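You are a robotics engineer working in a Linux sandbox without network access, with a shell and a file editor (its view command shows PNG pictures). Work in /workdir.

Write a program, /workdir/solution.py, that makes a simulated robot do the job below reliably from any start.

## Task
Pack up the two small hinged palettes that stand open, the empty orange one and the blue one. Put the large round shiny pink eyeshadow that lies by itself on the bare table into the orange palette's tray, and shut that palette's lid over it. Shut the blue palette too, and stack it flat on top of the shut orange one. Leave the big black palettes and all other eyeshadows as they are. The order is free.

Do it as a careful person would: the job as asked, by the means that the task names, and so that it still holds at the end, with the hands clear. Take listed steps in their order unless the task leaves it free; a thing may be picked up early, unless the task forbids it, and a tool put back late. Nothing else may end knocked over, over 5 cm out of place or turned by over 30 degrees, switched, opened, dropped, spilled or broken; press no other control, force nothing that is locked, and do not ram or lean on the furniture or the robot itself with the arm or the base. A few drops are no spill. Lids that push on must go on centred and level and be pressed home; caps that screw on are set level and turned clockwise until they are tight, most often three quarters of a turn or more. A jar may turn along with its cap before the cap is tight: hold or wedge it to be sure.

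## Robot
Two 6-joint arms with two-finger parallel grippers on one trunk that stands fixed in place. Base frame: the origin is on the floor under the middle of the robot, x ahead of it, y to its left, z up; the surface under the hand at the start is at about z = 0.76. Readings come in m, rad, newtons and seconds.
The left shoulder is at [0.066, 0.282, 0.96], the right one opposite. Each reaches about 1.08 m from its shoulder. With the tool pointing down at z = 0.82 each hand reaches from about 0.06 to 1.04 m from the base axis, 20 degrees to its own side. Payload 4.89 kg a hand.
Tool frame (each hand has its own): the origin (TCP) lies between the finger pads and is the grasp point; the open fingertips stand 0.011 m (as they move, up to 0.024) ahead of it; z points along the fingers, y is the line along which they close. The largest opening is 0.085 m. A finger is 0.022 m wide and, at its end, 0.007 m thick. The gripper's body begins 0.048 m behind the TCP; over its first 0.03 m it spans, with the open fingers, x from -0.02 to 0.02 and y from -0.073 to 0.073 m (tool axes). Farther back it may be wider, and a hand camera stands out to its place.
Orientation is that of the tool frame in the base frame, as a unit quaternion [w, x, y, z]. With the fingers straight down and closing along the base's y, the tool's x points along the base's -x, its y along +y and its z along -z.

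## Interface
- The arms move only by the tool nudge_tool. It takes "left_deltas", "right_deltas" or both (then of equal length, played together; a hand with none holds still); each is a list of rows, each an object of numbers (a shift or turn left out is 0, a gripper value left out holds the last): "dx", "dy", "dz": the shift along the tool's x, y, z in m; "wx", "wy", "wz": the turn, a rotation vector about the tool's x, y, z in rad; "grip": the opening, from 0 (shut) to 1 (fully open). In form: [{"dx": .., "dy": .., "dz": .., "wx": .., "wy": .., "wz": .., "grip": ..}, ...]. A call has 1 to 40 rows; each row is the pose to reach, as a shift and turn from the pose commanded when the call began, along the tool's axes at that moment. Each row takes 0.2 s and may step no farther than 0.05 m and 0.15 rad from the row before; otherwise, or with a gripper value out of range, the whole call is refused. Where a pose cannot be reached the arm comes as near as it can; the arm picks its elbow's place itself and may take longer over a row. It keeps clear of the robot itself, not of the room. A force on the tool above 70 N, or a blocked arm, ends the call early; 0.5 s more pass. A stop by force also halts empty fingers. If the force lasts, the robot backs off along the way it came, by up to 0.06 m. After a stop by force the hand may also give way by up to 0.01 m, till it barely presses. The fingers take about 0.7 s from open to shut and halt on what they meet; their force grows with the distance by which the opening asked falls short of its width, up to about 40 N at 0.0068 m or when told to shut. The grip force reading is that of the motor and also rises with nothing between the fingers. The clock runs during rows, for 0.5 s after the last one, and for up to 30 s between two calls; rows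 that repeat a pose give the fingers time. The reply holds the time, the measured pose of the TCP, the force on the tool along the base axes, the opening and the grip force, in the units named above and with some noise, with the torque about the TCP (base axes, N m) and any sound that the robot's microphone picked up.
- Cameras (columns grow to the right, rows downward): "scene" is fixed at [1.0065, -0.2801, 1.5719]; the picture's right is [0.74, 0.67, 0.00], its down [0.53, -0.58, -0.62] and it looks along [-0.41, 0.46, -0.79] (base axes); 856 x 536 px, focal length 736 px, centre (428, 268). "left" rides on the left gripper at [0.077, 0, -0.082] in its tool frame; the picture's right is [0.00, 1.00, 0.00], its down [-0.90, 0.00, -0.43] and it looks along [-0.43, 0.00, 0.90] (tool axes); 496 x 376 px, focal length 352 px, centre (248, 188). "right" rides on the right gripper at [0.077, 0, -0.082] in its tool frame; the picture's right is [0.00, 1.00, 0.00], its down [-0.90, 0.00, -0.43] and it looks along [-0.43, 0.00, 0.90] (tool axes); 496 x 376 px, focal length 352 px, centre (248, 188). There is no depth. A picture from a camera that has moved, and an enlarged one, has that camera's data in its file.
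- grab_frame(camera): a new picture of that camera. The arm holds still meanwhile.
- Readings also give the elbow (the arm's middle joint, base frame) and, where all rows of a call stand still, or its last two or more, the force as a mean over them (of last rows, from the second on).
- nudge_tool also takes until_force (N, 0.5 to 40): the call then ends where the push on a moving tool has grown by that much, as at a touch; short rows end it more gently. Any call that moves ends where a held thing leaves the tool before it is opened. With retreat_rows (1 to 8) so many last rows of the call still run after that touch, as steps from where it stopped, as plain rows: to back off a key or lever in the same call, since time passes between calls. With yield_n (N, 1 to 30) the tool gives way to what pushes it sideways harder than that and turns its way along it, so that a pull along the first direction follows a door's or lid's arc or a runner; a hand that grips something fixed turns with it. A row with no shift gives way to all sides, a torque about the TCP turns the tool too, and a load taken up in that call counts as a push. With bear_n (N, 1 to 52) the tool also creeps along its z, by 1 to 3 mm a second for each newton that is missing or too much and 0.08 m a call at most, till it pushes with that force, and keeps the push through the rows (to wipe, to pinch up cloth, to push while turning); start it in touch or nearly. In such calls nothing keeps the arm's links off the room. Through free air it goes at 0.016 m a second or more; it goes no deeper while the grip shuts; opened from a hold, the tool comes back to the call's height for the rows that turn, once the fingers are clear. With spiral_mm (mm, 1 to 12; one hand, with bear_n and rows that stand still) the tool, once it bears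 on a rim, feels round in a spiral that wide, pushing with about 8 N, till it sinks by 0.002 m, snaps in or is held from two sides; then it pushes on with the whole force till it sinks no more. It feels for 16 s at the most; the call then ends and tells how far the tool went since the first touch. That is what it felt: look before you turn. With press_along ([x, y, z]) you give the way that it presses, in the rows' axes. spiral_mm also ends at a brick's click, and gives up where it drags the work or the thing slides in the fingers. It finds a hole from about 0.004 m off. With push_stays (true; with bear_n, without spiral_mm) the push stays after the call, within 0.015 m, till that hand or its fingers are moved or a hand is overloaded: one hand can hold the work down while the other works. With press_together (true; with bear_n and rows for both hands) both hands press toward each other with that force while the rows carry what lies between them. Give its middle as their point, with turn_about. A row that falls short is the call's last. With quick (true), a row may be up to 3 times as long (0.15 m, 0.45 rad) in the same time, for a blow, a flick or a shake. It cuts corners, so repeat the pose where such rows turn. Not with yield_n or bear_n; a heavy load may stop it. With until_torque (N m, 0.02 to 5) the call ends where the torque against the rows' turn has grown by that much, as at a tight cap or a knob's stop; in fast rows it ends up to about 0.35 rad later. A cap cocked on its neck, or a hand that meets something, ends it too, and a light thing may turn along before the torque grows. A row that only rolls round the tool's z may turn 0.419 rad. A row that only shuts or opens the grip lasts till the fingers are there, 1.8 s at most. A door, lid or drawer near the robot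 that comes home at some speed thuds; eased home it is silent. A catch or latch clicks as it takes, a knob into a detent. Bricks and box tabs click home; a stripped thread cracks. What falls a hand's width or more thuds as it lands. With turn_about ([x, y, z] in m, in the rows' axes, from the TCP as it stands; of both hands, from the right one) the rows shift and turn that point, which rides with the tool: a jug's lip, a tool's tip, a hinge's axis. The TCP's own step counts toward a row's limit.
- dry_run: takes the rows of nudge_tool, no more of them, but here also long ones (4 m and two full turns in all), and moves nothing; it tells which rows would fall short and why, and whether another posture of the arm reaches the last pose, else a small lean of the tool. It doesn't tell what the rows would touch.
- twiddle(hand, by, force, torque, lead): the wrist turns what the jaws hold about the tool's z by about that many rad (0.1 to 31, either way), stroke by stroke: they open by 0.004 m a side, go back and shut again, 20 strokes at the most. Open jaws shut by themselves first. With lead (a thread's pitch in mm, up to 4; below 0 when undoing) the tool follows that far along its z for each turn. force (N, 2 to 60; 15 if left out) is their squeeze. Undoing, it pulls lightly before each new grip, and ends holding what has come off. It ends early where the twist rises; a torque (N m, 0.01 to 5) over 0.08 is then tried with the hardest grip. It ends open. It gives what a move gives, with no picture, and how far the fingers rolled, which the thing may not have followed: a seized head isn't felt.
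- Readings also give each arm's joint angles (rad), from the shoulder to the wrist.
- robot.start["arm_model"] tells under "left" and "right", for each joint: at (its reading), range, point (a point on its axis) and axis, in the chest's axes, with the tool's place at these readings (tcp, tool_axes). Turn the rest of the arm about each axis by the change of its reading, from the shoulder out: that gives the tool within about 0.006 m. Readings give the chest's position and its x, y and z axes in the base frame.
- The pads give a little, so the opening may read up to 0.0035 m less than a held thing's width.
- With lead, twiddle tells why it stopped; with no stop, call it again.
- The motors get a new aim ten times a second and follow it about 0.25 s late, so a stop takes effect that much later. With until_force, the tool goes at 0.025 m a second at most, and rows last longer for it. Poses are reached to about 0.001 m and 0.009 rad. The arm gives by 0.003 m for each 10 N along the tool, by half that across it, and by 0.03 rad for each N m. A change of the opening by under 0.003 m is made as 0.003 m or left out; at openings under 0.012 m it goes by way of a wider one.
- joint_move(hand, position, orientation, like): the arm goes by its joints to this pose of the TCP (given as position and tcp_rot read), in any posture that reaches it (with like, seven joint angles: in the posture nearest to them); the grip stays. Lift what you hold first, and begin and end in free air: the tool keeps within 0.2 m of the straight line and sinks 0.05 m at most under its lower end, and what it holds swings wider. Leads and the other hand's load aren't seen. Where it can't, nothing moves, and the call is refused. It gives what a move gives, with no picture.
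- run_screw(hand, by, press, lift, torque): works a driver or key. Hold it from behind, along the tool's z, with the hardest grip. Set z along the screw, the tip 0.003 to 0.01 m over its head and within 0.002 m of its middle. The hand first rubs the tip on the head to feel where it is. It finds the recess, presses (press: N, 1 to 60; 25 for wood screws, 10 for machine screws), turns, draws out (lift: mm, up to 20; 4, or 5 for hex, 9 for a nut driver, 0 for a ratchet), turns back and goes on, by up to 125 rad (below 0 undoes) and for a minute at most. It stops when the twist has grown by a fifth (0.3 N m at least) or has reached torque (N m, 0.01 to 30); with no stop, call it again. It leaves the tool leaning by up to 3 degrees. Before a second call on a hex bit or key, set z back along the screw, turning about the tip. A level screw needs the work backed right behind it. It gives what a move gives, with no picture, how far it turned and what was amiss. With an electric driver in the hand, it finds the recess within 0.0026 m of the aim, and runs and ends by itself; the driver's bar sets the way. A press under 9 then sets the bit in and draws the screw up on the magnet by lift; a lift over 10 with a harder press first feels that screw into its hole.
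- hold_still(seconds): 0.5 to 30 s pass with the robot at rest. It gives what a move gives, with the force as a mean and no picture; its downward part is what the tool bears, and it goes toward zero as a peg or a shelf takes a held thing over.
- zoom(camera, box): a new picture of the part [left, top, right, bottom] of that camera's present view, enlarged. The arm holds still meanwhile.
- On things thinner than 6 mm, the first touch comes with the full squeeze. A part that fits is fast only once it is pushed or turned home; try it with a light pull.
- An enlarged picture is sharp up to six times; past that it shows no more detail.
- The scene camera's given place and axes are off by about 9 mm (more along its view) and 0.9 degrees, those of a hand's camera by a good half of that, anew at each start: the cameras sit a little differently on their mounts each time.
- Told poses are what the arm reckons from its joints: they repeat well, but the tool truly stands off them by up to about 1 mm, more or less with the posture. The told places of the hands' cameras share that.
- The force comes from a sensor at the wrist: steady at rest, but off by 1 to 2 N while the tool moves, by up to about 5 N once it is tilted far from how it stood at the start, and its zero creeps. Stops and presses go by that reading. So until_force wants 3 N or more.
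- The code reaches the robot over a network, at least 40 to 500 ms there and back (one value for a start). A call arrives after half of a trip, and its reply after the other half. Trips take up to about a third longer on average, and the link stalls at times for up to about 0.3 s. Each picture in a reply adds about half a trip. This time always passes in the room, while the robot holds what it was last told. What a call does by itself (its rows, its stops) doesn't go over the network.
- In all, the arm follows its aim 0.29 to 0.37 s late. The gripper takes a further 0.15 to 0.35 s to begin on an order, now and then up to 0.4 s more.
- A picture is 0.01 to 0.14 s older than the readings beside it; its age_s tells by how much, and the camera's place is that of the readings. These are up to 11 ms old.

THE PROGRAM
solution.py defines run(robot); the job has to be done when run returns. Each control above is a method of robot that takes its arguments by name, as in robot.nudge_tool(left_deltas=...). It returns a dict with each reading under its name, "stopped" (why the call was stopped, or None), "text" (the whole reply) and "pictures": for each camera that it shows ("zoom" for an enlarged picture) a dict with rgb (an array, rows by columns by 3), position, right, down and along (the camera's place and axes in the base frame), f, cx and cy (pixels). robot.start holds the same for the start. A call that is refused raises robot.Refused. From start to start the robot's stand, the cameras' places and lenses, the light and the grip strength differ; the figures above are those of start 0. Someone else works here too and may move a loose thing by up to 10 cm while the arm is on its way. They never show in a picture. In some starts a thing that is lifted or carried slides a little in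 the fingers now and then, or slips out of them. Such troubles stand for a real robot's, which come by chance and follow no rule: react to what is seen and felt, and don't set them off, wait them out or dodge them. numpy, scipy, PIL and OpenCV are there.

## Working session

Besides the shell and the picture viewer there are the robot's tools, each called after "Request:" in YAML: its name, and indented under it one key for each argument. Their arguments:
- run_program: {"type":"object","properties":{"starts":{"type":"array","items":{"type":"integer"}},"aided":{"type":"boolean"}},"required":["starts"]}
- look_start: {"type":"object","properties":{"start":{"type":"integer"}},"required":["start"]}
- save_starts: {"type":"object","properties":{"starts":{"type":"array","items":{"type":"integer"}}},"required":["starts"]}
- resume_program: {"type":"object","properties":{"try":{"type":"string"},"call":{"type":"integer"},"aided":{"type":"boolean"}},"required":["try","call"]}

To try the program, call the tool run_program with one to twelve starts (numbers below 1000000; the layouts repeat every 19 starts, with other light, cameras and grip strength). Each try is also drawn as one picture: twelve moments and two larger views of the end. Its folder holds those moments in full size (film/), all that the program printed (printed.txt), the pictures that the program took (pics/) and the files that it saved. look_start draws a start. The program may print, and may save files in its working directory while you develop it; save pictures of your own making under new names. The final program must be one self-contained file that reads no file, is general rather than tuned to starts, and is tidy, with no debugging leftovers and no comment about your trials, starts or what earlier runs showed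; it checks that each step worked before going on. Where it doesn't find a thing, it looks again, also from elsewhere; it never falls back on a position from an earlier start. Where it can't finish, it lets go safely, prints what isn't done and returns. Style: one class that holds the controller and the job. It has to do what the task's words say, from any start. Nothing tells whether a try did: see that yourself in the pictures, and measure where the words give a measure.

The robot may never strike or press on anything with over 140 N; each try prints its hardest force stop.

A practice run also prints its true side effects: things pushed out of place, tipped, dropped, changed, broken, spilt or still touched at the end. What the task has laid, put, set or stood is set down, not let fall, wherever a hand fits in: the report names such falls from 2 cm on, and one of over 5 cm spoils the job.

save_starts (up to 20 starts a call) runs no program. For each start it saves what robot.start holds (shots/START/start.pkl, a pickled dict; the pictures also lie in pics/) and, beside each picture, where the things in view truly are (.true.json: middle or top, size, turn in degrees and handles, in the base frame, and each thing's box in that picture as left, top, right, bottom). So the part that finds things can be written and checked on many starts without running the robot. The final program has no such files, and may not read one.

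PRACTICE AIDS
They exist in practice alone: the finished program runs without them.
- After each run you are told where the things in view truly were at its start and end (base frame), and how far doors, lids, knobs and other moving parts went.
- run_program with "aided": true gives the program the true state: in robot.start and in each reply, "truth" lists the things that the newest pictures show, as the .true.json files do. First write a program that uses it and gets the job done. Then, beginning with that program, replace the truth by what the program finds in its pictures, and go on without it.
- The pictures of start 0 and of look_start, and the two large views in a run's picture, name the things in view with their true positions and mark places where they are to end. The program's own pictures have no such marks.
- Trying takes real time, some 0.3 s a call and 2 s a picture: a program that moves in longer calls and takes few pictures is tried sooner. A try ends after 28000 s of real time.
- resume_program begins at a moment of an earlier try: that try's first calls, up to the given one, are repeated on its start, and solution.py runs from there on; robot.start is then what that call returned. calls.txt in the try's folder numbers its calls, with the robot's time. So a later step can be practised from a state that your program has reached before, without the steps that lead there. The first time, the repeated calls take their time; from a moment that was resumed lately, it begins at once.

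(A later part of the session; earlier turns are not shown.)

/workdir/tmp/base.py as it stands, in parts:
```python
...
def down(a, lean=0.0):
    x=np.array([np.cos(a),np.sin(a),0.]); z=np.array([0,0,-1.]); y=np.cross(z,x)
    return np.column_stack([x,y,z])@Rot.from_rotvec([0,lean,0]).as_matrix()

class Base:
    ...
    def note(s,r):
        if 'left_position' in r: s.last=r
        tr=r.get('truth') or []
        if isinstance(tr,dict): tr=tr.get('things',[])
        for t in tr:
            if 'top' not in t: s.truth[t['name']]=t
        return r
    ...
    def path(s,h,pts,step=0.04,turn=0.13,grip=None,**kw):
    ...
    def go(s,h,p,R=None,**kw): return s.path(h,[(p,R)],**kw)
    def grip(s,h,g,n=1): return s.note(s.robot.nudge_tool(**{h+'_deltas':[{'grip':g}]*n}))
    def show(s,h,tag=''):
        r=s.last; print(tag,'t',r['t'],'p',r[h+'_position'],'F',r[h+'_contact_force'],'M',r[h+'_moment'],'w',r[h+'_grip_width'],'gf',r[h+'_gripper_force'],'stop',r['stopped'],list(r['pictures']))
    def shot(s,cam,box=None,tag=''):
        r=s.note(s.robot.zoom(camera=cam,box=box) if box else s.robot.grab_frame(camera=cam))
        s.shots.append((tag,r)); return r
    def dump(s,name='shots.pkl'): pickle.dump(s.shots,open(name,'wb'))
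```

```bash
cd /workdir; ls -R runs/003_start0 | head -60; cat runs/003_start0/calls.txt; cat > tmp/mont.py <<'EOF'
import sys
from PIL import Image
out=sys.argv[1]; cols=int(sys.argv[2]); fs=sys.argv[3:]
ims=[Image.open(f).convert('RGB') for f in fs]
w=max(i.width for i in ims); h=max(i.height for i in ims)
W=Image.new('RGB',(w*cols,h*((len(ims)+cols-1)//cols)))
for j,i in enumerate(ims): W.paste(i,(w*(j%cols),h*(j//cols)))
W.save(out)
EOF
```

```text
runs/003_start0:
calls.txt
film
film.png
pics
printed.txt
shots.pkl
solution.py

runs/003_start0/film:
00_0s.png
01_0s.png
02_5s.png
03_5s.png
04_5s.png
05_11s.png
06_11s.png
07_17s.png
08_17s.png
09_17s.png
10_18s.png
11_18s.png

runs/003_start0/pics:
000_left.json
000_left.png
000_right.json
000_right.png
000_scene.json
000_scene.png
004_left.json
004_left.png
005_zoom.json
005_zoom.png
006_zoom.json
006_zoom.png
008_left.json
008_left.png
009_scene.json
009_scene.png
011_left.json
011_left.png
014_left.json
014_left.png
015_zoom.json
015_zoom.png
016_zoom.json
016_zoom.png
1 2.6 s nudge_tool
2 5.4 s nudge_tool
3 5.7 s grab_frame
4 6.0 s zoom
5 6.4 s zoom
6 10.0 s nudge_tool
7 10.3 s grab_frame
8 10.7 s grab_frame
9 12.9 s nudge_tool
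10 13.1 s grab_frame
11 16.8 s nudge_tool
12 17.0 s grab_frame
13 17.4 s zoom
14 17.8 s zoom
```

```bash
cd /workdir/runs/003_start0/pics; python3 ../../../tmp/mont.py ../../../tmp/m.png 3 004_left.png 006_zoom.png 008_left.png 011_left.png 014_left.png; python3 ../../../tmp/mont.py ../../../tmp/m2.png 2 009_scene.png 015_zoom.png 016_zoom.png
```

```text
(no output)
```

View /workdir/tmp/m.png

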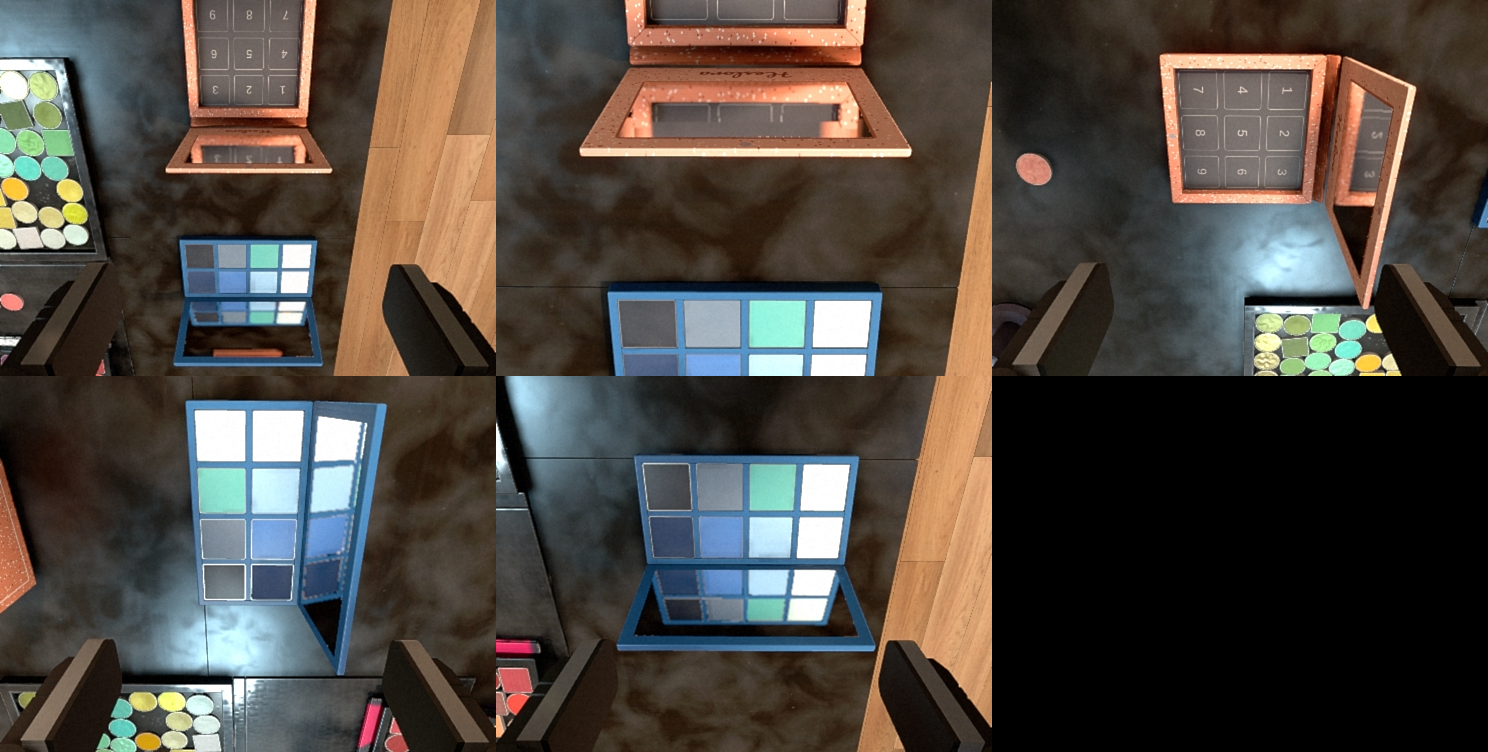

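View /workdir/tmp/m2.png

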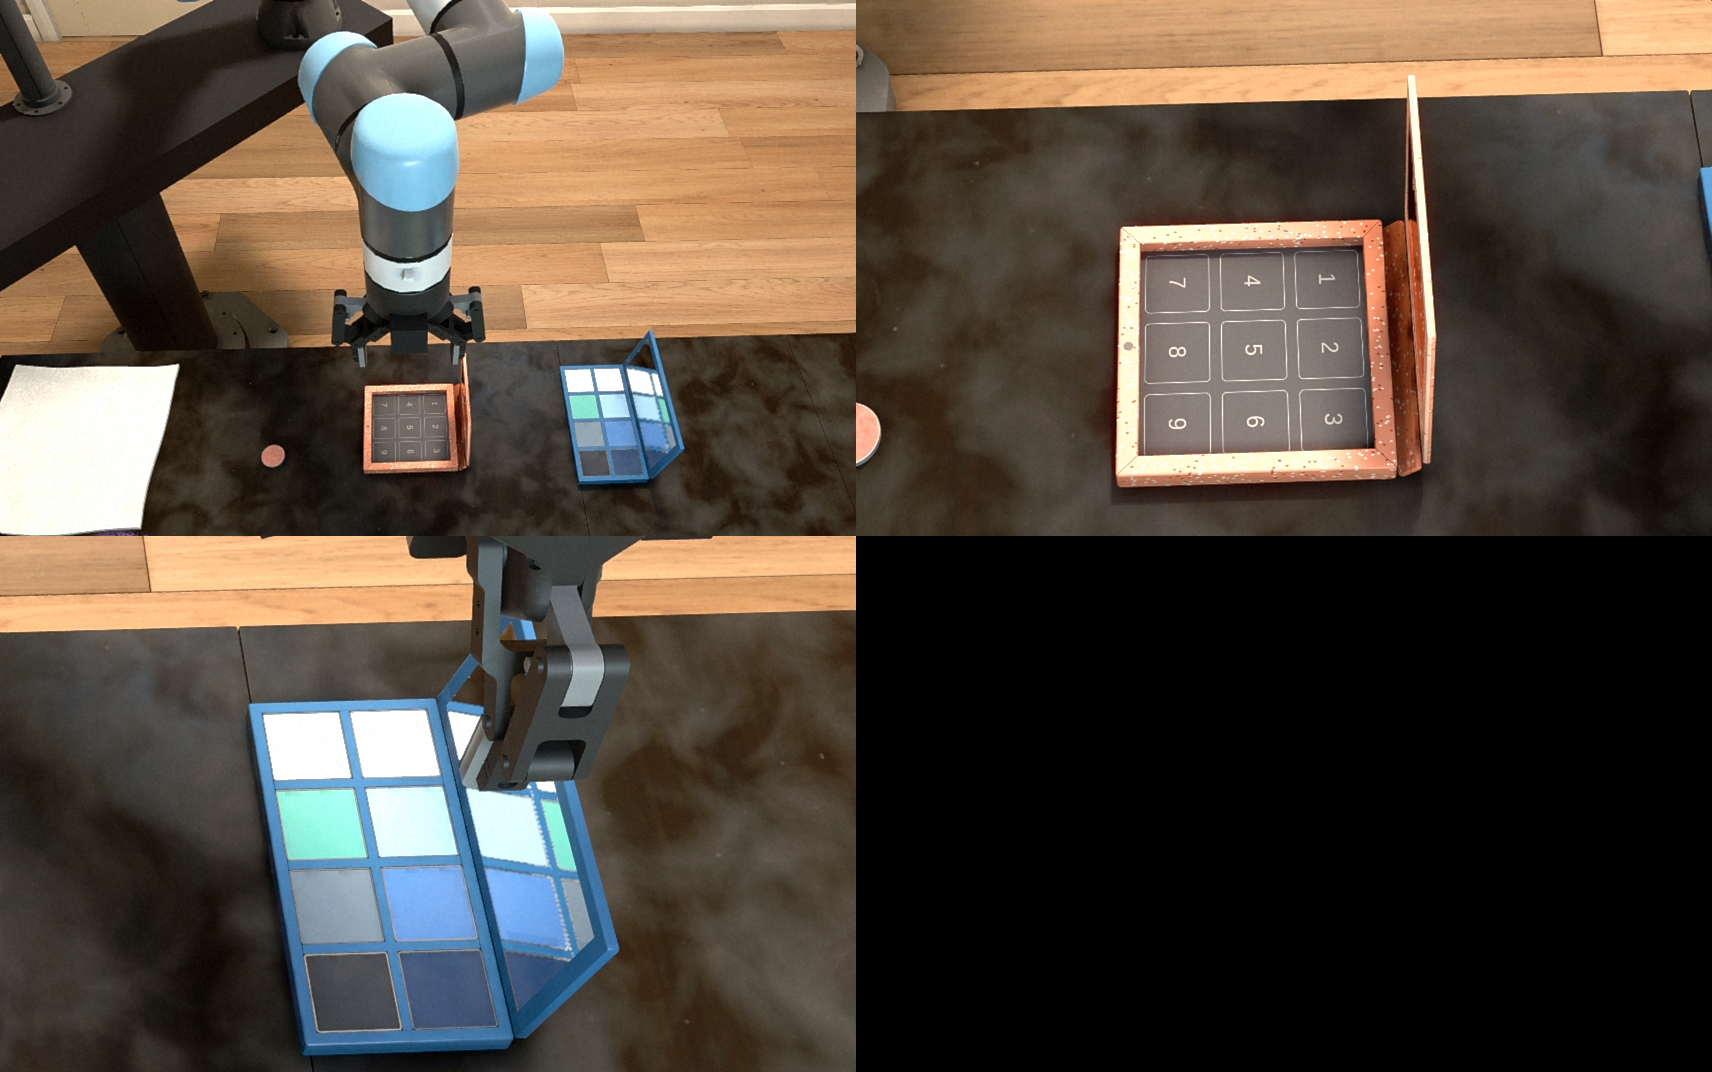

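```bash
cd /workdir; cat > tmp/e2.py <<'EOF'
def run(robot):
    s=Base(robot); h='left'
    O=np.array(s.truth['nine-pan palette']['centre']); B=np.array(s.truth['ocean palette']['centre']); P=np.array(s.truth['round salmon metallic eyeshadow']['centre'])
    u=np.array([1,1,0])/2**.5; v=np.array([-1,1,0])/2**.5; Z=np.array([0,0,1.])
    for X in (O,B,P): X[2]=0.76
    def tr(*names):
        s.shot('scene')
        for n in names:
            t=s.truth.get(n,{}); print('   ',n,{k:t[k] for k in ('centre','yaw','tilt','now','pivot','handles','size','foot_top_z') if k in t})
    s.go('right',[0.4,-0.55,1.15])
    R=down(np.radians(225))
    s.go(h,P+0.2*Z,R)
    s.shot('scene',[100,200,450,460])
    for g in (1.0,0.94,0.7,0.47,0.3,0.0):
        s.go(h,P+0.04*v+0.03*Z,R,grip=g); s.grip(h,g)
        s.go(h,P+0.04*v+0.0*Z,R,step=0.002,until_force=4); s.show(h,f'touch {g}')
        s.note(robot.hold_still(seconds=0.5)); s.show(h,'  still')
        s.go(h,P+0.04*v+0.035*Z,R)
    s.shot('scene',[100,260,450,520])
    s.grip(h,0.5)
    s.go(h,P+0.04*Z,R); s.shot(h)
    s.go(h,P+0.0252*Z,R,step=0.005); s.show(h,'down'); s.shot(h)
    s.grip(h,0.26); s.show(h,'grip')
    s.go(h,P+0.042*Z,R,step=0.005); s.show(h,'lift'); s.shot(h)
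    tr('round salmon metallic eyeshadow')
    s.go(h,O-0.015*u+0.042*Z,R,step=0.02); s.show(h,'over'); s.shot(h); s.shot('scene',[280,280,560,500])
    s.go(h,O-0.015*u+0.02*Z,R,step=0.002,until_force=3); s.show(h,'set')
    s.grip(h,0.45); s.show(h,'open')
    s.go(h,O-0.015*u+0.17*Z,R); s.shot(h)
    tr('round salmon metallic eyeshadow','nine-pan palette','nine-pan palette lid','nine-pan palette spine')
    s.dump()
EOF
cat tmp/base.py tmp/e2.py > solution.py
```

```text
(no output)
```

Request:
run_program:
  starts: [0]
  aided: true

```text
start 0: the program ran to its end; ended at 74 s after 51 calls; force stops 0; side effects: none; picture: runs/004_start0/film.png
truly, at the start (base frame, m): round salmon metallic eyeshadow middle [0.643, -0.134, 0.762], turned -135.0 degrees; nine-pan palette top [0.735, 0.0, 0.764], turned -45.0 degrees; nine-pan palette lid middle [0.78, 0.045, 0.827], turned to 88.0 degrees (shut 0.0, open 180.0); ocean palette lid middle [0.933, 0.197, 0.809], turned to 100.1 degrees (shut 0.0, open 150.0); ocean palette middle [0.898, 0.163, 0.765], turned -135.0 degrees; nine-pan palette middle [0.735, 0.0, 0.765], turned -135.0 degrees; release button of the pan lifter middle [0.718, -0.293, 0.88], slid to -0.0 (shut 0.0, open 0.01); magnetic pan lifter middle [0.718, -0.293, 0.822], turned -135.0 degrees; lifter stand middle [0.718, -0.293, 0.782], turned -135.0 degrees; swatch tile middle [0.675, -0.364, 0.763], turned -135.0 degrees; shader brush middle [0.618, -0.408, 0.784], turned -45.0 degrees; blending brush middle [0.6, -0.426, 0.784], turned -45.0 degrees; brush rest middle [0.608, -0.417, 0.773], turned -135.0 degrees; round olive shimmer eyeshadow middle [0.885, -0.111, 0.766], turned -135.0 degrees; alcohol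 mister middle [0.841, -0.467, 0.817], turned -135.0 degrees; round khaki glitter eyeshadow middle [0.903, -0.13, 0.766], turned -135.0 degrees
truly, at the end (base frame, m): round salmon metallic eyeshadow middle [0.644, -0.135, 0.762], turned -135.0 degrees; nine-pan palette top [0.735, 0.0, 0.764], turned -45.0 degrees; nine-pan palette lid middle [0.78, 0.045, 0.827], turned to 88.0 degrees (shut 0.0, open 180.0); ocean palette lid middle [0.933, 0.197, 0.809], turned to 100.1 degrees (shut 0.0, open 150.0); ocean palette middle [0.898, 0.163, 0.765], turned -135.0 degrees; nine-pan palette middle [0.735, 0.0, 0.765], turned -135.0 degrees; nine-pan palette spine middle [0.777, 0.042, 0.766], turned to 46.0 degrees (shut 0.0, open 90.0); round olive shimmer eyeshadow middle [0.885, -0.111, 0.766], turned -135.0 degrees; round olive satin eyeshadow middle [0.906, -0.094, 0.766], turned -135.0 degrees; square fern green matte eyeshadow middle [0.922, -0.073, 0.766], turned -135.0 degrees; round jade satin eyeshadow middle [0.947, -0.061, 0.766], turned -135.0 degrees; round leaf green satin eyeshadow middle [0.941, -0.092, 0.766], turned -135.0 degrees; round mustard satin eyeshadow middle [0.958, -0.036, 0.766], turned -135.0 degrees; round jade satin eyeshadow middle [0.966, -0.08, 0.766], turned -135.0 degrees; round chartreuse shimmer eyeshadow middle [0.977, -0.018, 0.766], turned -135.0 degrees; round dusty ice mint satin eyeshadow middle [0.999, -0.002, 0.766], turned -135.0 degrees
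truly, parts that move: nine-pan palette lid turns from 0 (shut) to 180 (open) degrees: 88 at the start, 88 to 88 on the way, 88 at the end; ocean palette lid turns from 0 (shut) to 150 (open) degrees: 100.1 at the start, 100.1 to 100.1 on the way, 100.1 at the end; release button of the pan lifter slides from 0 (shut) to 10 (open) mm: -0 at the start, -0 to -0 on the way, -0 at the end; nine-pan palette spine turns from 0 (shut) to 90 (open) degrees: 46 at the start, 46 to 46 on the way, 46 at the end
nged by as much as was asked; the commanded pose now lies on the row's line, as far along as the tool got []
  still t 37.8 p [0.6149, -0.1057, 0.7819] F [-0.6, 0.5, 0.6] M [-0.05, -0.07, 0.01] w 0.0404 gf 0.1 stop None []
touch 0.3 t 44.2 p [0.6152, -0.1054, 0.7834] F [-0.1, 0.3, 0.3] M [-0.02, -0.03, 0.02] w 0.0252 gf 0.0 stop stopped in row 7 (left hand): the force on the tool changed by as much as was asked; the commanded pose now lies on the row's line, as far along as the tool got []
  still t 45.4 p [0.6152, -0.1054, 0.7834] F [-0.3, 0.2, 0.0] M [0.0, -0.05, 0.03] w 0.0252 gf 0.5 stop None []
touch 0.0 t 51.5 p [0.6152, -0.1051, 0.7837] F [0.0, 0.2, 0.5] M [-0.03, 0.0, 0.03] w 0.0 gf 28.7 stop stopped in row 6 (left hand): the force on the tool changed by as much as was asked; the commanded pose now lies on the row's line, as far along as the tool got []
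  still t 52.7 p [0.6152, -0.1051, 0.7837] F [-0.3, 0.0, 0.5] M [0.01, -0.03, 0.02] w 0.0 gf 28.6 stop None []
down t 59.2 p [0.6439, -0.1337, 0.7852] F [-1.0, 0.4, 0.6] M [-0.06, -0.12, 0.01] w 0.0424 gf 0.1 stop None []
grip t 61.0 p [0.6439, -0.134, 0.7867] F [-1.2, 0.1, 4.2] M [0.03, -0.1, 0.02] w 0.0223 gf 0.1 stop None []
lift t 62.8 p [0.6428, -0.134, 0.8006] F [-0.3, -0.1, 0.0] M [0.01, -0.05, 0.0] w 0.0223 gf 0.1 stop None []
    round salmon metallic eyeshadow {'centre': [0.644, -0.135, 0.762], 'yaw': -135.0, 'tilt': 0, 'size': [0.026, 0.026, 0.004], 'foot_top_z': [0.76, 0.763]}
over t 66.0 p [0.7244, -0.0104, 0.8025] F [-0.2, 0.4, 0.8] M [-0.07, -0.02, 0.01] w 0.0223 gf 0.0 stop None []
set t 69.7 p [0.7243, -0.0107, 0.7875] F [-1.3, 0.2, 1.4] M [-0.01, -0.15, 0.02] w 0.0223 gf 0.1 stop stopped in row 11 (left hand): the force on the tool changed by as much as was asked; the commanded pose now lies on the row's line, as far along as the tool got []
open t 71.4 p [0.7243, -0.0107, 0.7875] F [-1.1, -0.1, 0.6] M [0.02, -0.15, 0.03] w 0.0384 gf 0.1 stop None []
    round salmon metallic eyeshadow {'centre': [0.644, -0.135, 0.762], 'yaw': -135.0, 'tilt': 0, 'size': [0.026, 0.026, 0.004], 'foot_top_z': [0.76, 0.763]}
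    nine-pan palette {'centre': [0.735, 0.0, 0.765], 'yaw': -135.0, 'tilt': 0, 'size': [0.108, 0.108, 0.011], 'foot_top_z': [0.76, 0.771]}
    nine-pan palette lid {'centre': [0.78, 0.045, 0.827], 'now': 88.0, 'pivot': [0.778, 0.042, 0.767], 'handles': [[0.779, 0.043, 0.881]]}
    nine-pan palette spine {'centre': [0.777, 0.042, 0.766], 'now': 46.0, 'pivot': [0.774, 0.038, 0.763]}
```

```bash
cd /workdir/runs/004_start0; cut -c1-140 printed.txt; cat calls.txt | tr '\n' ';'; ls pics/*.png; cd pics; python3 ../../../tmp/mont.py ../../../tmp/m.png 3 $(ls *_left.png | tail -n +2);  python3 ../../../tmp/mont.py ../../../tmp/m2.png 2 *_zoom.png
```

```text
touch 1.0 t 13.3 p [0.6155, -0.1058, 0.7737] F [-0.7, 0.1, 1.0] M [-0.03, -0.09, 0.01] w 0.0852 gf 0.3 stop stopped in row 12 (left hand): t
  still t 14.5 p [0.6155, -0.1058, 0.7737] F [-0.7, 0.2, 1.2] M [-0.05, -0.13, 0.02] w 0.0852 gf 0.5 stop None []
touch 0.94 t 21.4 p [0.615, -0.1057, 0.7757] F [-0.9, 0.6, 1.5] M [-0.09, -0.13, 0.0] w 0.0804 gf 0.2 stop stopped in row 10 (left hand): th
  still t 22.7 p [0.615, -0.1057, 0.7757] F [-0.7, 0.4, 1.3] M [-0.08, -0.13, 0.01] w 0.0804 gf 0.4 stop None []
touch 0.7 t 29.1 p [0.6148, -0.1058, 0.782] F [-0.4, 0.1, 1.8] M [-0.06, -0.02, -0.01] w 0.0592 gf 0.4 stop stopped in row 7 (left hand): th
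  still t 30.3 p [0.6149, -0.1057, 0.782] F [0.0, 0.1, 1.9] M [-0.08, 0.01, -0.01] w 0.0592 gf 0.4 stop None []
touch 0.47 t 36.6 p [0.6149, -0.1057, 0.7819] F [-0.8, 0.7, 1.0] M [-0.09, -0.06, 0.01] w 0.0404 gf 0.0 stop stopped in row 7 (left hand): t
  still t 37.8 p [0.6149, -0.1057, 0.7819] F [-0.6, 0.5, 0.6] M [-0.05, -0.07, 0.01] w 0.0404 gf 0.1 stop None []
touch 0.3 t 44.2 p [0.6152, -0.1054, 0.7834] F [-0.1, 0.3, 0.3] M [-0.02, -0.03, 0.02] w 0.0252 gf 0.0 stop stopped in row 7 (left hand): th
  still t 45.4 p [0.6152, -0.1054, 0.7834] F [-0.3, 0.2, 0.0] M [0.0, -0.05, 0.03] w 0.0252 gf 0.5 stop None []
touch 0.0 t 51.5 p [0.6152, -0.1051, 0.7837] F [0.0, 0.2, 0.5] M [-0.03, 0.0, 0.03] w 0.0 gf 28.7 stop stopped in row 6 (left hand): the for
  still t 52.7 p [0.6152, -0.1051, 0.7837] F [-0.3, 0.0, 0.5] M [0.01, -0.03, 0.02] w 0.0 gf 28.6 stop None []
down t 59.2 p [0.6439, -0.1337, 0.7852] F [-1.0, 0.4, 0.6] M [-0.06, -0.12, 0.01] w 0.0424 gf 0.1 stop None []
grip t 61.0 p [0.6439, -0.134, 0.7867] F [-1.2, 0.1, 4.2] M [0.03, -0.1, 0.02] w 0.0223 gf 0.1 stop None []
lift t 62.8 p [0.6428, -0.134, 0.8006] F [-0.3, -0.1, 0.0] M [0.01, -0.05, 0.0] w 0.0223 gf 0.1 stop None []
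    round salmon metallic eyeshadow {'centre': [0.644, -0.135, 0.762], 'yaw': -135.0, 'tilt': 0, 'size': [0.026, 0.026, 0.004], 'foot_top_z'
over t 66.0 p [0.7244, -0.0104, 0.8025] F [-0.2, 0.4, 0.8] M [-0.07, -0.02, 0.01] w 0.0223 gf 0.0 stop None []
set t 69.7 p [0.7243, -0.0107, 0.7875] F [-1.3, 0.2, 1.4] M [-0.01, -0.15, 0.02] w 0.0223 gf 0.1 stop stopped in row 11 (left hand): the for
open t 71.4 p [0.7243, -0.0107, 0.7875] F [-1.1, -0.1, 0.6] M [0.02, -0.15, 0.03] w 0.0384 gf 0.1 stop None []
    round salmon metallic eyeshadow {'centre': [0.644, -0.135, 0.762], 'yaw': -135.0, 'tilt': 0, 'size': [0.026, 0.026, 0.004], 'foot_top_z'
    nine-pan palette {'centre': [0.735, 0.0, 0.765], 'yaw': -135.0, 'tilt': 0, 'size': [0.108, 0.108, 0.011], 'foot_top_z': [0.76, 0.771]}
    nine-pan palette lid {'centre': [0.78, 0.045, 0.827], 'now': 88.0, 'pivot': [0.778, 0.042, 0.767], 'handles': [[0.779, 0.043, 0.881]]}
    nine-pan palette spine {'centre': [0.777, 0.042, 0.766], 'now': 46.0, 'pivot': [0.774, 0.038, 0.763]}
1 3.3 s nudge_tool;2 6.8 s nudge_tool;3 7.0 s zoom;4 9.1 s nudge_tool;5 10.2 s nudge_tool;6 13.3 s nudge_tool;7 14.5 s hold_still;8 15.6 s nudge_tool;9 17.4 s nudge_tool;10 18.6 s nudge_tool;11 21.4 s nudge_tool;12 22.7 s hold_still;13 23.9 s nudge_tool;14 25.7 s nudge_tool;15 26.9 s nudge_tool;16 29.1 s nudge_tool;17 30.3 s hold_still;18 31.4 s nudge_tool;19 33.2 s nudge_tool;20 34.4 s nudge_tool;21 36.6 s nudge_tool;22 37.8 s hold_still;23 38.9 s nudge_tool;24 40.7 s nudge_tool;25 42.0 s nudge_tool;26 44.2 s nudge_tool;27 45.4 s hold_still;28 46.6 s nudge_tool;29 48.4 s nudge_tool;30 49.5 s nudge_tool;31 51.5 s nudge_tool;32 52.7 s hold_still;33 53.8 s nudge_tool;34 54.0 s zoom;35 55.9 s nudge_tool;36 57.2 s nudge_tool;37 57.5 s grab_frame;38 59.2 s nudge_tool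;39 59.4 s grab_frame;40 61.0 s nudge_tool;41 62.8 s nudge_tool;42 63.0 s grab_frame;43 63.4 s grab_frame;44 66.0 s nudge_tool;45 66.3 s grab_frame;46 66.6 s zoom;47 69.7 s nudge_tool;48 71.4 s nudge_tool;49 73.1 s nudge_tool;50 73.3 s grab_frame;51 73.7 s grab_frame;pics/000_left.png
pics/000_right.png
pics/000_scene.png
pics/004_zoom.png
pics/043_zoom.png
pics/046_left.png
pics/049_left.png
pics/052_left.png
pics/053_scene.png
pics/055_left.png
pics/056_zoom.png
pics/061_left.png
pics/062_scene.png
```

View /workdir/tmp/m.png

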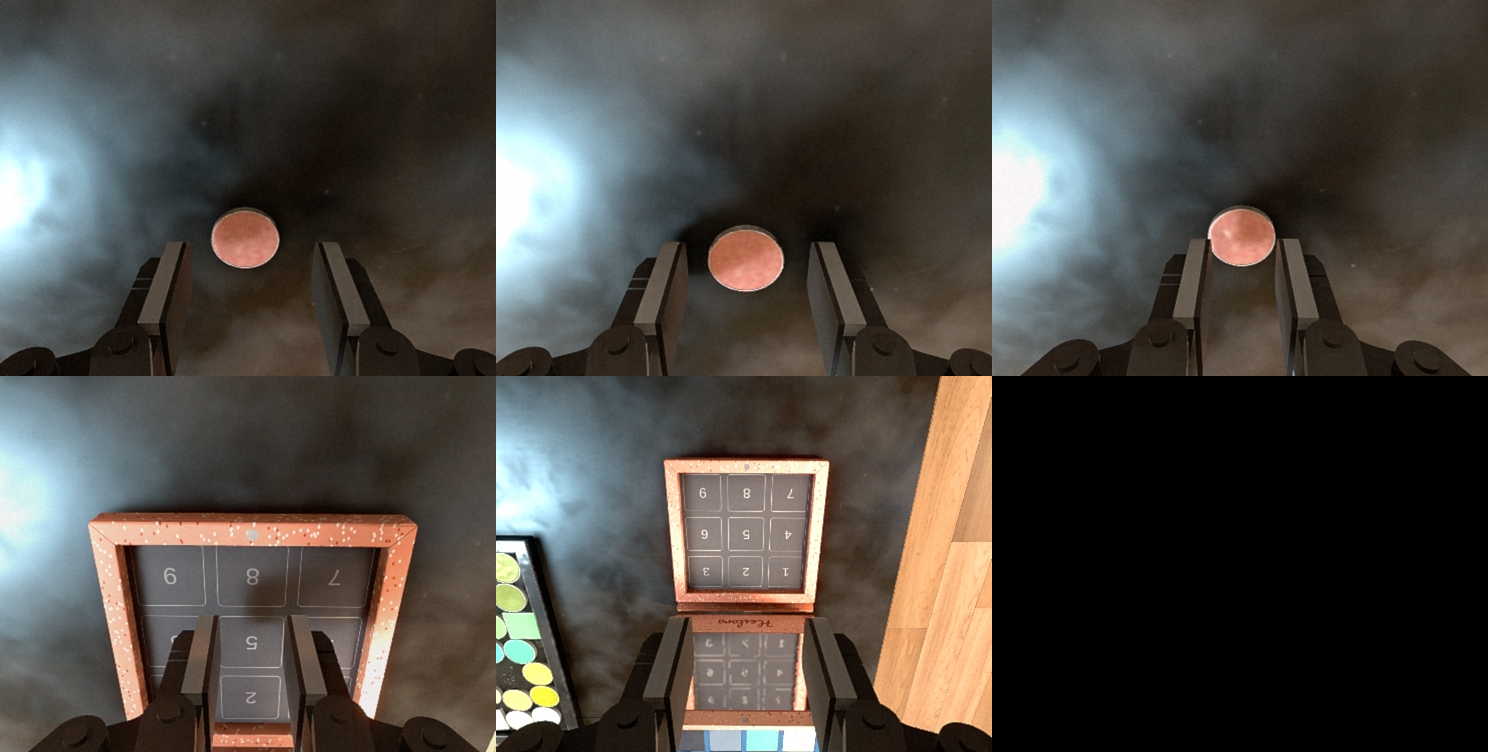

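View /workdir/tmp/m2.png

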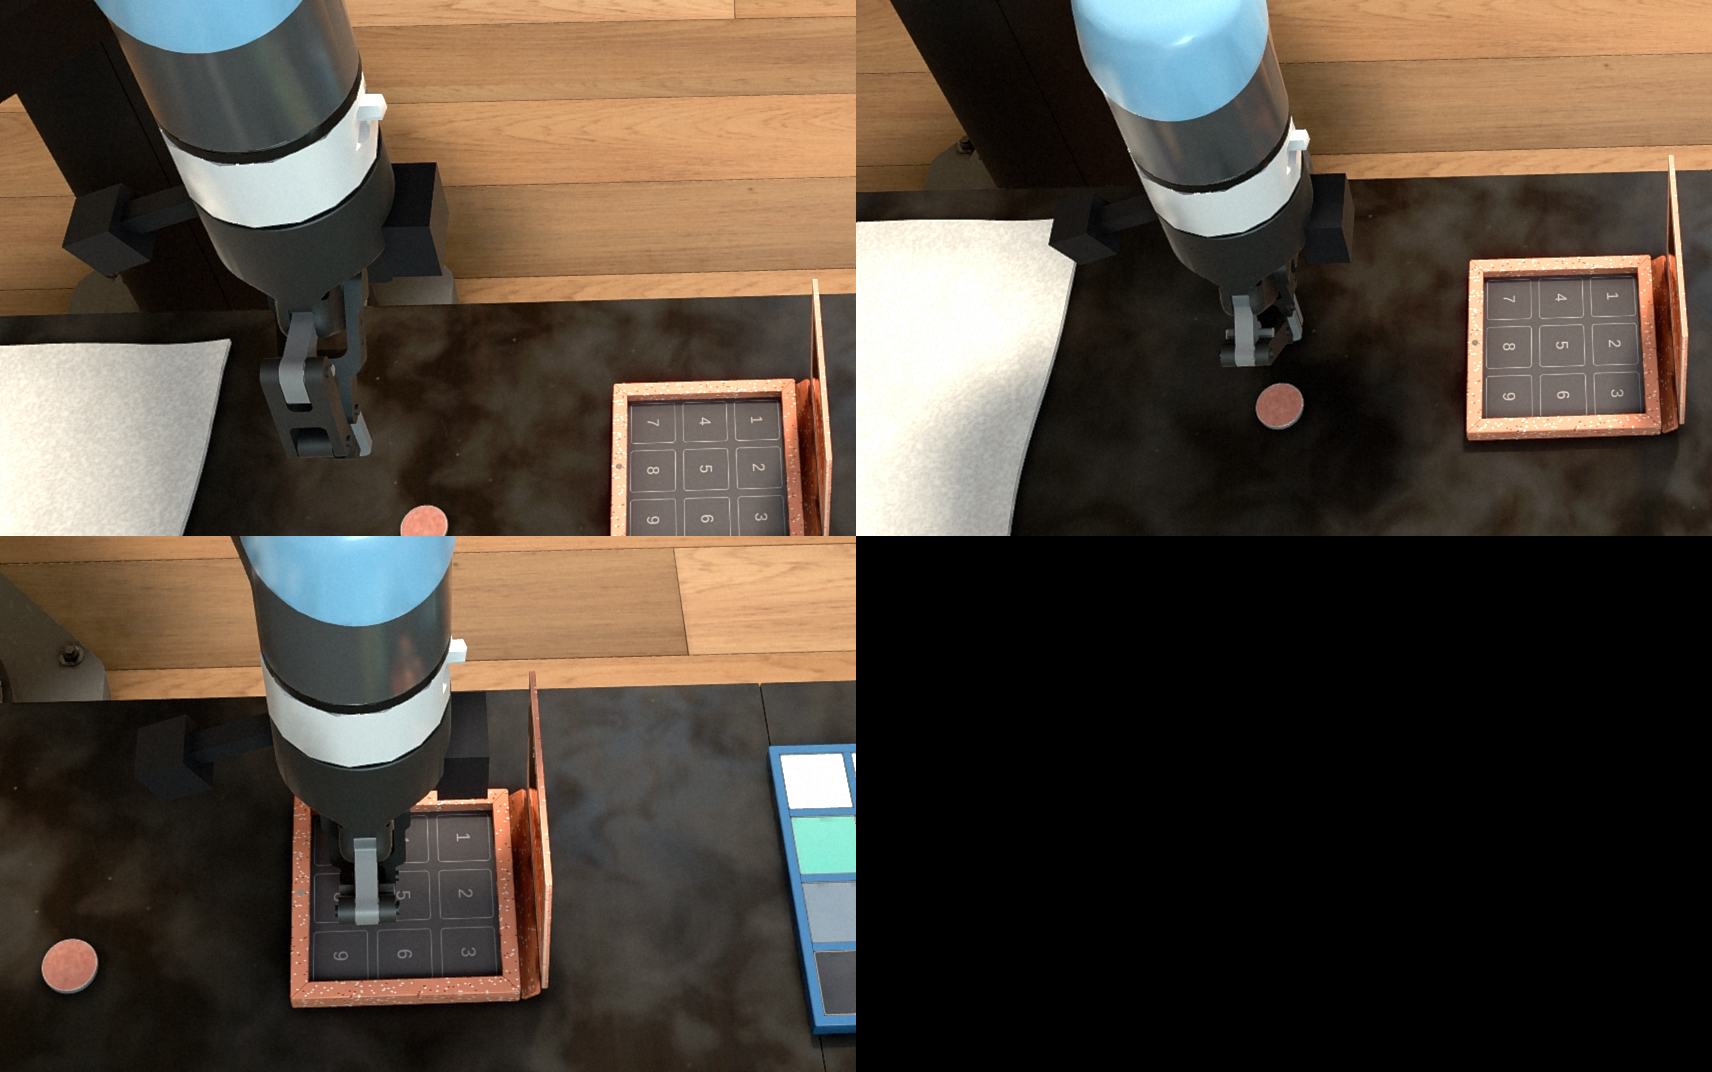

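```bash
cd /workdir; sed -i "s/'stop',r\['stopped'\],list(r\['pictures'\]))/'stop',(r['stopped'] or '')[:60],[l for l in r['text'].split('\\\\n') if 'sound' in l or 'heard' in l])/" tmp/base.py; grep -n "def show" -A1 tmp/base.py; cat > tmp/hdr.py <<'EOF'
u=np.array([1,1,0])/2**.5; v=np.array([-1,1,0])/2**.5; Z=np.array([0,0,1.])
O=np.array([0.7354,0,0.76]); B=np.array([0.898,0.1626,0.76]); P=np.array([0.6435,-0.1344,0.76]); h='left'
def tr(s,*names):
    s.shot('scene')
    for n in names:
        for k2,t in s.truth.items():
            if k2==n or (n=='pan' and 'salmon metallic' in k2): print('   ',k2[:22],{k:t[k] for k in ('centre','yaw','tilt','now','pivot','handles','foot_top_z') if k in t})
EOF
cat > tmp/e3.py <<'EOF'
def run(robot):
    s=Base(robot); s.note(robot.hold_still(seconds=0.5))
    R=down(np.radians(225))
    s.grip(h,0.42)
    s.go(h,P+0.03*Z,R)
    s.go(h,P+0.015*Z,R,step=0.002,until_force=4); s.show(h,'touch')
    s.grip(h,0.26); s.show(h,'grip')
    s.shot(h,[148,160,348,310])
    s.go(h,P+0.042*Z,R,step=0.005); s.show(h,'lift'); s.shot(h,[148,160,348,310])
    tr(s,'pan')
    s.go(h,O-0.015*u+0.042*Z,R,step=0.02); s.show(h,'over'); s.shot(h)
    s.go(h,O-0.015*u+0.02*Z,R,step=0.002,until_force=3); s.show(h,'set')
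    s.grip(h,0.42); s.show(h,'open')
    s.go(h,O-0.015*u+0.17*Z,R); s.shot(h)
    tr(s,'pan','nine-pan palette','nine-pan palette lid','nine-pan palette spine')
EOF
cat tmp/base.py tmp/hdr.py tmp/e3.py > solution.py
```

```text
42:    def show(s,h,tag=''):
43-        r=s.last; print(tag,'t',r['t'],'p',r[h+'_position'],'F',r[h+'_contact_force'],'M',r[h+'_moment'],'w',r[h+'_grip_width'],'gf',r[h+'_gripper_force'],'stop',(r['stopped'] or '')[:60],[l for l in r['text'].split('\n') if 'sound' in l or 'heard' in l])
```

Request:
resume_program:
  try: "runs/004_start0"
  call: 36
  aided: true

```text
start 0: the program ran to its end; ended at 78 s after 16 calls; force stops 0; side effects: none; picture: runs/005_start0/film.png
truly, at the start (base frame, m): round salmon metallic eyeshadow middle [0.643, -0.134, 0.762], turned -135.0 degrees; nine-pan palette top [0.735, 0.0, 0.764], turned -45.0 degrees; nine-pan palette lid middle [0.78, 0.045, 0.827], turned to 88.0 degrees (shut 0.0, open 180.0); ocean palette lid middle [0.933, 0.197, 0.809], turned to 100.1 degrees (shut 0.0, open 150.0); ocean palette middle [0.898, 0.163, 0.765], turned -135.0 degrees; nine-pan palette middle [0.735, 0.0, 0.765], turned -135.0 degrees; release button of the pan lifter middle [0.718, -0.293, 0.88], slid to -0.0 (shut 0.0, open 0.01); magnetic pan lifter middle [0.718, -0.293, 0.822], turned -135.0 degrees; lifter stand middle [0.718, -0.293, 0.782], turned -135.0 degrees; swatch tile middle [0.675, -0.364, 0.763], turned -135.0 degrees; shader brush middle [0.618, -0.408, 0.784], turned -45.0 degrees; blending brush middle [0.6, -0.426, 0.784], turned -45.0 degrees; brush rest middle [0.608, -0.417, 0.773], turned -135.0 degrees; round olive shimmer eyeshadow middle [0.885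, -0.111, 0.766], turned -135.0 degrees; alcohol mister middle [0.841, -0.467, 0.817], turned -135.0 degrees; round khaki glitter eyeshadow middle [0.903, -0.13, 0.766], turned -135.0 degrees
truly, at the end (base frame, m): round salmon metallic eyeshadow middle [0.725, -0.011, 0.766], turned -135.0 degrees; nine-pan palette top [0.735, 0.0, 0.764], turned -45.0 degrees; nine-pan palette lid middle [0.78, 0.045, 0.827], turned to 88.4 degrees (shut 0.0, open 180.0); ocean palette lid middle [0.933, 0.197, 0.809], turned to 100.1 degrees (shut 0.0, open 150.0); ocean palette middle [0.898, 0.163, 0.765], turned -135.0 degrees; nine-pan palette middle [0.735, 0.0, 0.765], turned -135.0 degrees; nine-pan palette spine middle [0.777, 0.042, 0.766], turned to 45.8 degrees (shut 0.0, open 90.0); round olive shimmer eyeshadow middle [0.885, -0.111, 0.766], turned -135.0 degrees; round olive satin eyeshadow middle [0.906, -0.094, 0.766], turned -135.0 degrees; square fern green matte eyeshadow middle [0.922, -0.073, 0.766], turned -135.0 degrees; round jade satin eyeshadow middle [0.947, -0.061, 0.766], turned -135.0 degrees; round leaf green satin eyeshadow middle [0.941, -0.092, 0.766], turned -135.0 degrees; round mustard satin eyeshadow middle [0.958, -0.036, 0.766], turned -135.0 degrees; round jade satin eyeshadow middle [0.966, -0.08, 0.766], turned -135.0 degrees; round chartreuse shimmer eyeshadow middle [0.977, -0.018, 0.766], turned -135.0 degrees; round dusty ice mint satin eyeshadow middle [0.999, -0.002, 0.766], turned -135.0 degrees
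truly, parts that move: nine-pan palette lid turns from 0 (shut) to 180 (open) degrees: 88 at the start, 88 to 88.4 on the way, 88.4 at the end; ocean palette lid turns from 0 (shut) to 150 (open) degrees: 100.1 at the start, 100.1 to 100.1 on the way, 100.1 at the end; release button of the pan lifter slides from 0 (shut) to 10 (open) mm: -0 at the start, -0 to -0 on the way, -0 at the end; nine-pan palette spine turns from 0 (shut) to 90 (open) degrees: 46 at the start, 45.8 to 46 on the way, 45.8 at the end
touch t 63.4 p [0.6436, -0.1351, 0.7825] F [-0.8, 0.8, 1.4] M [-0.04, -0.08, 0.01] w 0.0352 gf 0.1 stop stopped in row 7 (left hand): the force on the tool changed  []
grip t 65.1 p [0.6434, -0.1346, 0.7834] F [0.1, -0.5, 3.0] M [-0.01, -0.01, 0.01] w 0.0256 gf 18.9 stop  []
lift t 67.2 p [0.6436, -0.1336, 0.801] F [-0.2, -0.3, -0.1] M [0.04, -0.02, -0.02] w 0.0256 gf 18.9 stop  []
    round salmon metallic  {'centre': [0.644, -0.134, 0.78], 'yaw': -135.0, 'tilt': 0, 'foot_top_z': [0.778, 0.781]}
over t 70.5 p [0.7246, -0.0107, 0.8022] F [-0.9, 0.1, 0.0] M [-0.01, -0.14, 0.0] w 0.0256 gf 18.9 stop  []
set t 73.8 p [0.7244, -0.011, 0.7875] F [-0.1, 0.1, 0.6] M [-0.01, -0.03, 0.01] w 0.0256 gf 19.3 stop stopped in row 11 (left hand): the force on the tool changed []
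open t 75.3 p [0.7244, -0.011, 0.7875] F [0.1, 0.4, -0.2] M [-0.06, 0.02, 0.02] w 0.036 gf 0.2 stop  []
    round salmon metallic  {'centre': [0.725, -0.011, 0.766], 'yaw': -135.0, 'tilt': 0, 'foot_top_z': [0.764, 0.767]}
    nine-pan palette {'centre': [0.735, 0.0, 0.765], 'yaw': -135.0, 'tilt': 0, 'foot_top_z': [0.76, 0.771]}
    nine-pan palette lid {'centre': [0.78, 0.045, 0.827], 'now': 88.4, 'pivot': [0.777, 0.042, 0.767], 'handles': [[0.779, 0.044, 0.881]]}
    nine-pan palette spine {'centre': [0.777, 0.042, 0.766], 'now': 45.8, 'pivot': [0.773, 0.038, 0.763]}
```

```bash
cd /workdir; cat > tmp/e4.py <<'EOF'
def run(robot):
    s=Base(robot); s.note(robot.hold_still(seconds=0.5))
    R=down(np.radians(225))
    def tcp(H,r,th,t=0.003):
        th=np.radians(th); d=-np.cos(th)*u+np.sin(th)*Z; n=np.sin(th)*u+np.cos(th)*Z
        return H+r*d+t*n+0.011*u+0.0237*Z
    for C,hu,hz,r,names in ((O,0.057,0.010,0.09,('nine-pan palette','nine-pan palette lid','nine-pan palette spine')),(B,0.04,0.010,0.06,('ocean palette','ocean palette lid'))):
        H=C+hu*u+hz*Z
        p=tcp(H,r,120)
        s.go(h,[p[0],p[1],0.94],R,grip=0.0); s.go(h,p,R); s.show(h,'behind')
        prev=120
        for th in (80,60,40,20,8):
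            s.path(h,[(tcp(H,r,a),R) for a in np.arange(prev-4,th-1,-4)]); prev=th; s.show(h,f'th {th}')
            tr(s,*names)
        s.shot('scene',[300,280,720,520])
        s.go(h,tcp(H,r,8)-0.025*Z,R,step=0.002,until_force=6); s.show(h,'press'); print(s.last['text'][-200:])
        tr(s,*names)
        s.go(h,C+0.17*Z,R); tr(s,*names); s.shot(h)
    s.go(h,B+0.15*Z,down(np.radians(135)),grip=1.0); s.shot(h)
    s.shot('scene',[340,330,500,490]); s.shot('scene',[540,340,700,500])
EOF
cat tmp/base.py tmp/hdr.py tmp/e4.py > solution.py
```

```text
(no output)
```

Request:
resume_program:
  try: "runs/005_start0"
  call: 52
  aided: true

```text
start 0: the program ran to its end; ended at 127 s after 41 calls; force stops 0; side effects: none; picture: runs/006_start0/film.png
truly, at the start (base frame, m): round salmon metallic eyeshadow middle [0.643, -0.134, 0.762], turned -135.0 degrees; nine-pan palette top [0.735, 0.0, 0.764], turned -45.0 degrees; nine-pan palette lid middle [0.78, 0.045, 0.827], turned to 88.0 degrees (shut 0.0, open 180.0); ocean palette lid middle [0.933, 0.197, 0.809], turned to 100.1 degrees (shut 0.0, open 150.0); ocean palette middle [0.898, 0.163, 0.765], turned -135.0 degrees; nine-pan palette middle [0.735, 0.0, 0.765], turned -135.0 degrees; release button of the pan lifter middle [0.718, -0.293, 0.88], slid to -0.0 (shut 0.0, open 0.01); magnetic pan lifter middle [0.718, -0.293, 0.822], turned -135.0 degrees; lifter stand middle [0.718, -0.293, 0.782], turned -135.0 degrees; swatch tile middle [0.675, -0.364, 0.763], turned -135.0 degrees; shader brush middle [0.618, -0.408, 0.784], turned -45.0 degrees; blending brush middle [0.6, -0.426, 0.784], turned -45.0 degrees; brush rest middle [0.608, -0.417, 0.773], turned -135.0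 degrees; round olive shimmer eyeshadow middle [0.885, -0.111, 0.766], turned -135.0 degrees; alcohol mister middle [0.841, -0.467, 0.817], turned -135.0 degrees; round khaki glitter eyeshadow middle [0.903, -0.13, 0.766], turned -135.0 degrees
truly, at the end (base frame, m): nine-pan palette top [0.735, 0.0, 0.764], turned -45.0 degrees; nine-pan palette lid middle [0.735, 0.0, 0.773], turned to -0.0 degrees (shut 0.0, open 180.0); ocean palette lid middle [0.898, 0.163, 0.773], turned to -0.0 degrees (shut 0.0, open 150.0); ocean palette middle [0.898, 0.163, 0.765], turned -135.0 degrees; nine-pan palette middle [0.735, 0.0, 0.765], turned -135.0 degrees; nine-pan palette spine middle [0.774, 0.039, 0.768], turned to 90.0 degrees (shut 0.0, open 90.0); round dusty ice mint satin eyeshadow middle [0.999, -0.002, 0.766], turned -135.0 degrees; round chartreuse shimmer eyeshadow middle [0.977, -0.018, 0.766], turned -135.0 degrees; round mustard satin eyeshadow middle [0.958, -0.036, 0.766], turned -135.0 degrees; round light sage satin eyeshadow middle [1.021, -0.017, 0.766], turned -135.0 degrees; round dusty butter satin eyeshadow middle [0.999, -0.033, 0.766], turned -135.0 degrees; round jade satin eyeshadow middle [0.947, -0.061, 0.766], turned -135.0 degrees; square brick satin eyeshadow middle [1.146, 0.127, 0.776], turned -136.0 degrees; round sand satin eyeshadow middle [1.013, -0.056, 0.766], turned -135.0 degrees; round jade satin eyeshadow middle [0.966, -0.08, 0.766], turned -135.0 degrees; round olive shimmer eyeshadow middle [0.885, -0.111, 0.766], turned -135.0 degrees
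truly, parts that move: nine-pan palette lid turns from 0 (shut) to 180 (open) degrees: 88 at the start, -0 to 88.5 on the way, -0 at the end; ocean palette lid turns from 0 (shut) to 150 (open) degrees: 100.1 at the start, -0 to 100.1 on the way, -0 at the end; release button of the pan lifter slides from 0 (shut) to 10 (open) mm: -0 at the start, -0 to -0 on the way, -0 at the end; nine-pan palette spine turns from 0 (shut) to 90 (open) degrees: 46 at the start, 45.8 to 90 on the way, 90 at the end; glass of the table mirror turns from 0 (shut) to 60 (open) degrees: -0 at the start, -0 to -0 on the way, -0 at the end; crocodile grain palette lid turns from 0 (shut) to 180 (open) degrees: 180 at the start, 180 to 180 on the way, 180 at the end; crocodile grain palette spine turns from 0 (shut) to 90 (open) degrees: -0 at the start, -0 to -0 on the way, -0 at the end; patchwork palette spine turns from 0 (shut) to 90 (open) degrees: 0.6 at the start, 0.6 to 0.6 on the way, 0.6 at the end
01] w 0.0 gf 32.4 stop  []
    ocean palette {'centre': [0.898, 0.163, 0.765], 'yaw': -135.0, 'tilt': 0, 'foot_top_z': [0.76, 0.77]}
    ocean palette lid {'centre': [0.923, 0.187, 0.81], 'now': 79.3, 'pivot': [0.926, 0.191, 0.77], 'handles': [[0.917, 0.182, 0.85]]}
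th 60 t 109.7 p [0.9146, 0.1794, 0.8479] F [-0.3, 0.8, 0.7] M [-0.11, -0.02, 0.01] w 0.0 gf 32.1 stop  []
    ocean palette {'centre': [0.898, 0.163, 0.765], 'yaw': -135.0, 'tilt': 0, 'foot_top_z': [0.76, 0.77]}
    ocean palette lid {'centre': [0.913, 0.178, 0.806], 'now': 58.6, 'pivot': [0.926, 0.191, 0.77], 'handles': [[0.898, 0.163, 0.84]]}
th 40 t 112.0 p [0.9032, 0.1672, 0.8343] F [0.1, 0.1, 0.3] M [-0.02, 0.01, 0.0] w 0.0 gf 31.7 stop  []
    ocean palette {'centre': [0.898, 0.163, 0.765], 'yaw': -135.0, 'tilt': 0, 'foot_top_z': [0.76, 0.77]}
    ocean palette lid {'centre': [0.898, 0.163, 0.773], 'now': -0.0, 'pivot': [0.926, 0.191, 0.77], 'handles': [[0.87, 0.134, 0.773]]}
th 20 t 114.3 p [0.8953, 0.1593, 0.8165] F [-0.3, 0.8, 0.4] M [-0.11, -0.02, 0.01] w 0.0 gf 32.3 stop  []
    ocean palette {'centre': [0.898, 0.163, 0.765], 'yaw': -135.0, 'tilt': 0, 'foot_top_z': [0.76, 0.77]}
    ocean palette lid {'centre': [0.898, 0.163, 0.773], 'now': -0.0, 'pivot': [0.926, 0.191, 0.77], 'handles': [[0.87, 0.134, 0.773]]}
th 8 t 116.2 p [0.8923, 0.1569, 0.8051] F [-0.2, -0.4, -0.1] M [0.05, -0.01, 0.01] w 0.0 gf 31.9 stop  []
    ocean palette {'centre': [0.898, 0.163, 0.765], 'yaw': -135.0, 'tilt': 0, 'foot_top_z': [0.76, 0.77]}
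    ocean palette lid {'centre': [0.898, 0.163, 0.773], 'now': -0.0, 'pivot': [0.926, 0.191, 0.77], 'handles': [[0.87, 0.134, 0.773]]}
press t 119.2 p [0.8921, 0.1571, 0.7983] F [-0.2, -0.3, 2.0] M [0.04, -0.04, 0.0] w 0.0 gf 29.9 stop stopped in row 7 (left hand): the force on the tool changed  []
0.0], [0.0, 1.0, 0.0], [0.0, 0.0, 1.0]]
stopped in row 7 (left hand): the force on the tool changed by as much as was asked; the commanded pose now lies on the row's line, as far along as the tool got
    ocean palette {'centre': [0.898, 0.163, 0.765], 'yaw': -135.0, 'tilt': 0, 'foot_top_z': [0.76, 0.77]}
    ocean palette lid {'centre': [0.898, 0.163, 0.773], 'now': -0.0, 'pivot': [0.926, 0.191, 0.77], 'handles': [[0.87, 0.134, 0.773]]}
    ocean palette {'centre': [0.898, 0.163, 0.765], 'yaw': -135.0, 'tilt': 0, 'foot_top_z': [0.76, 0.77]}
    ocean palette lid {'centre': [0.898, 0.163, 0.773], 'now': -0.0, 'pivot': [0.926, 0.191, 0.77], 'handles': [[0.87, 0.134, 0.773]]}
```

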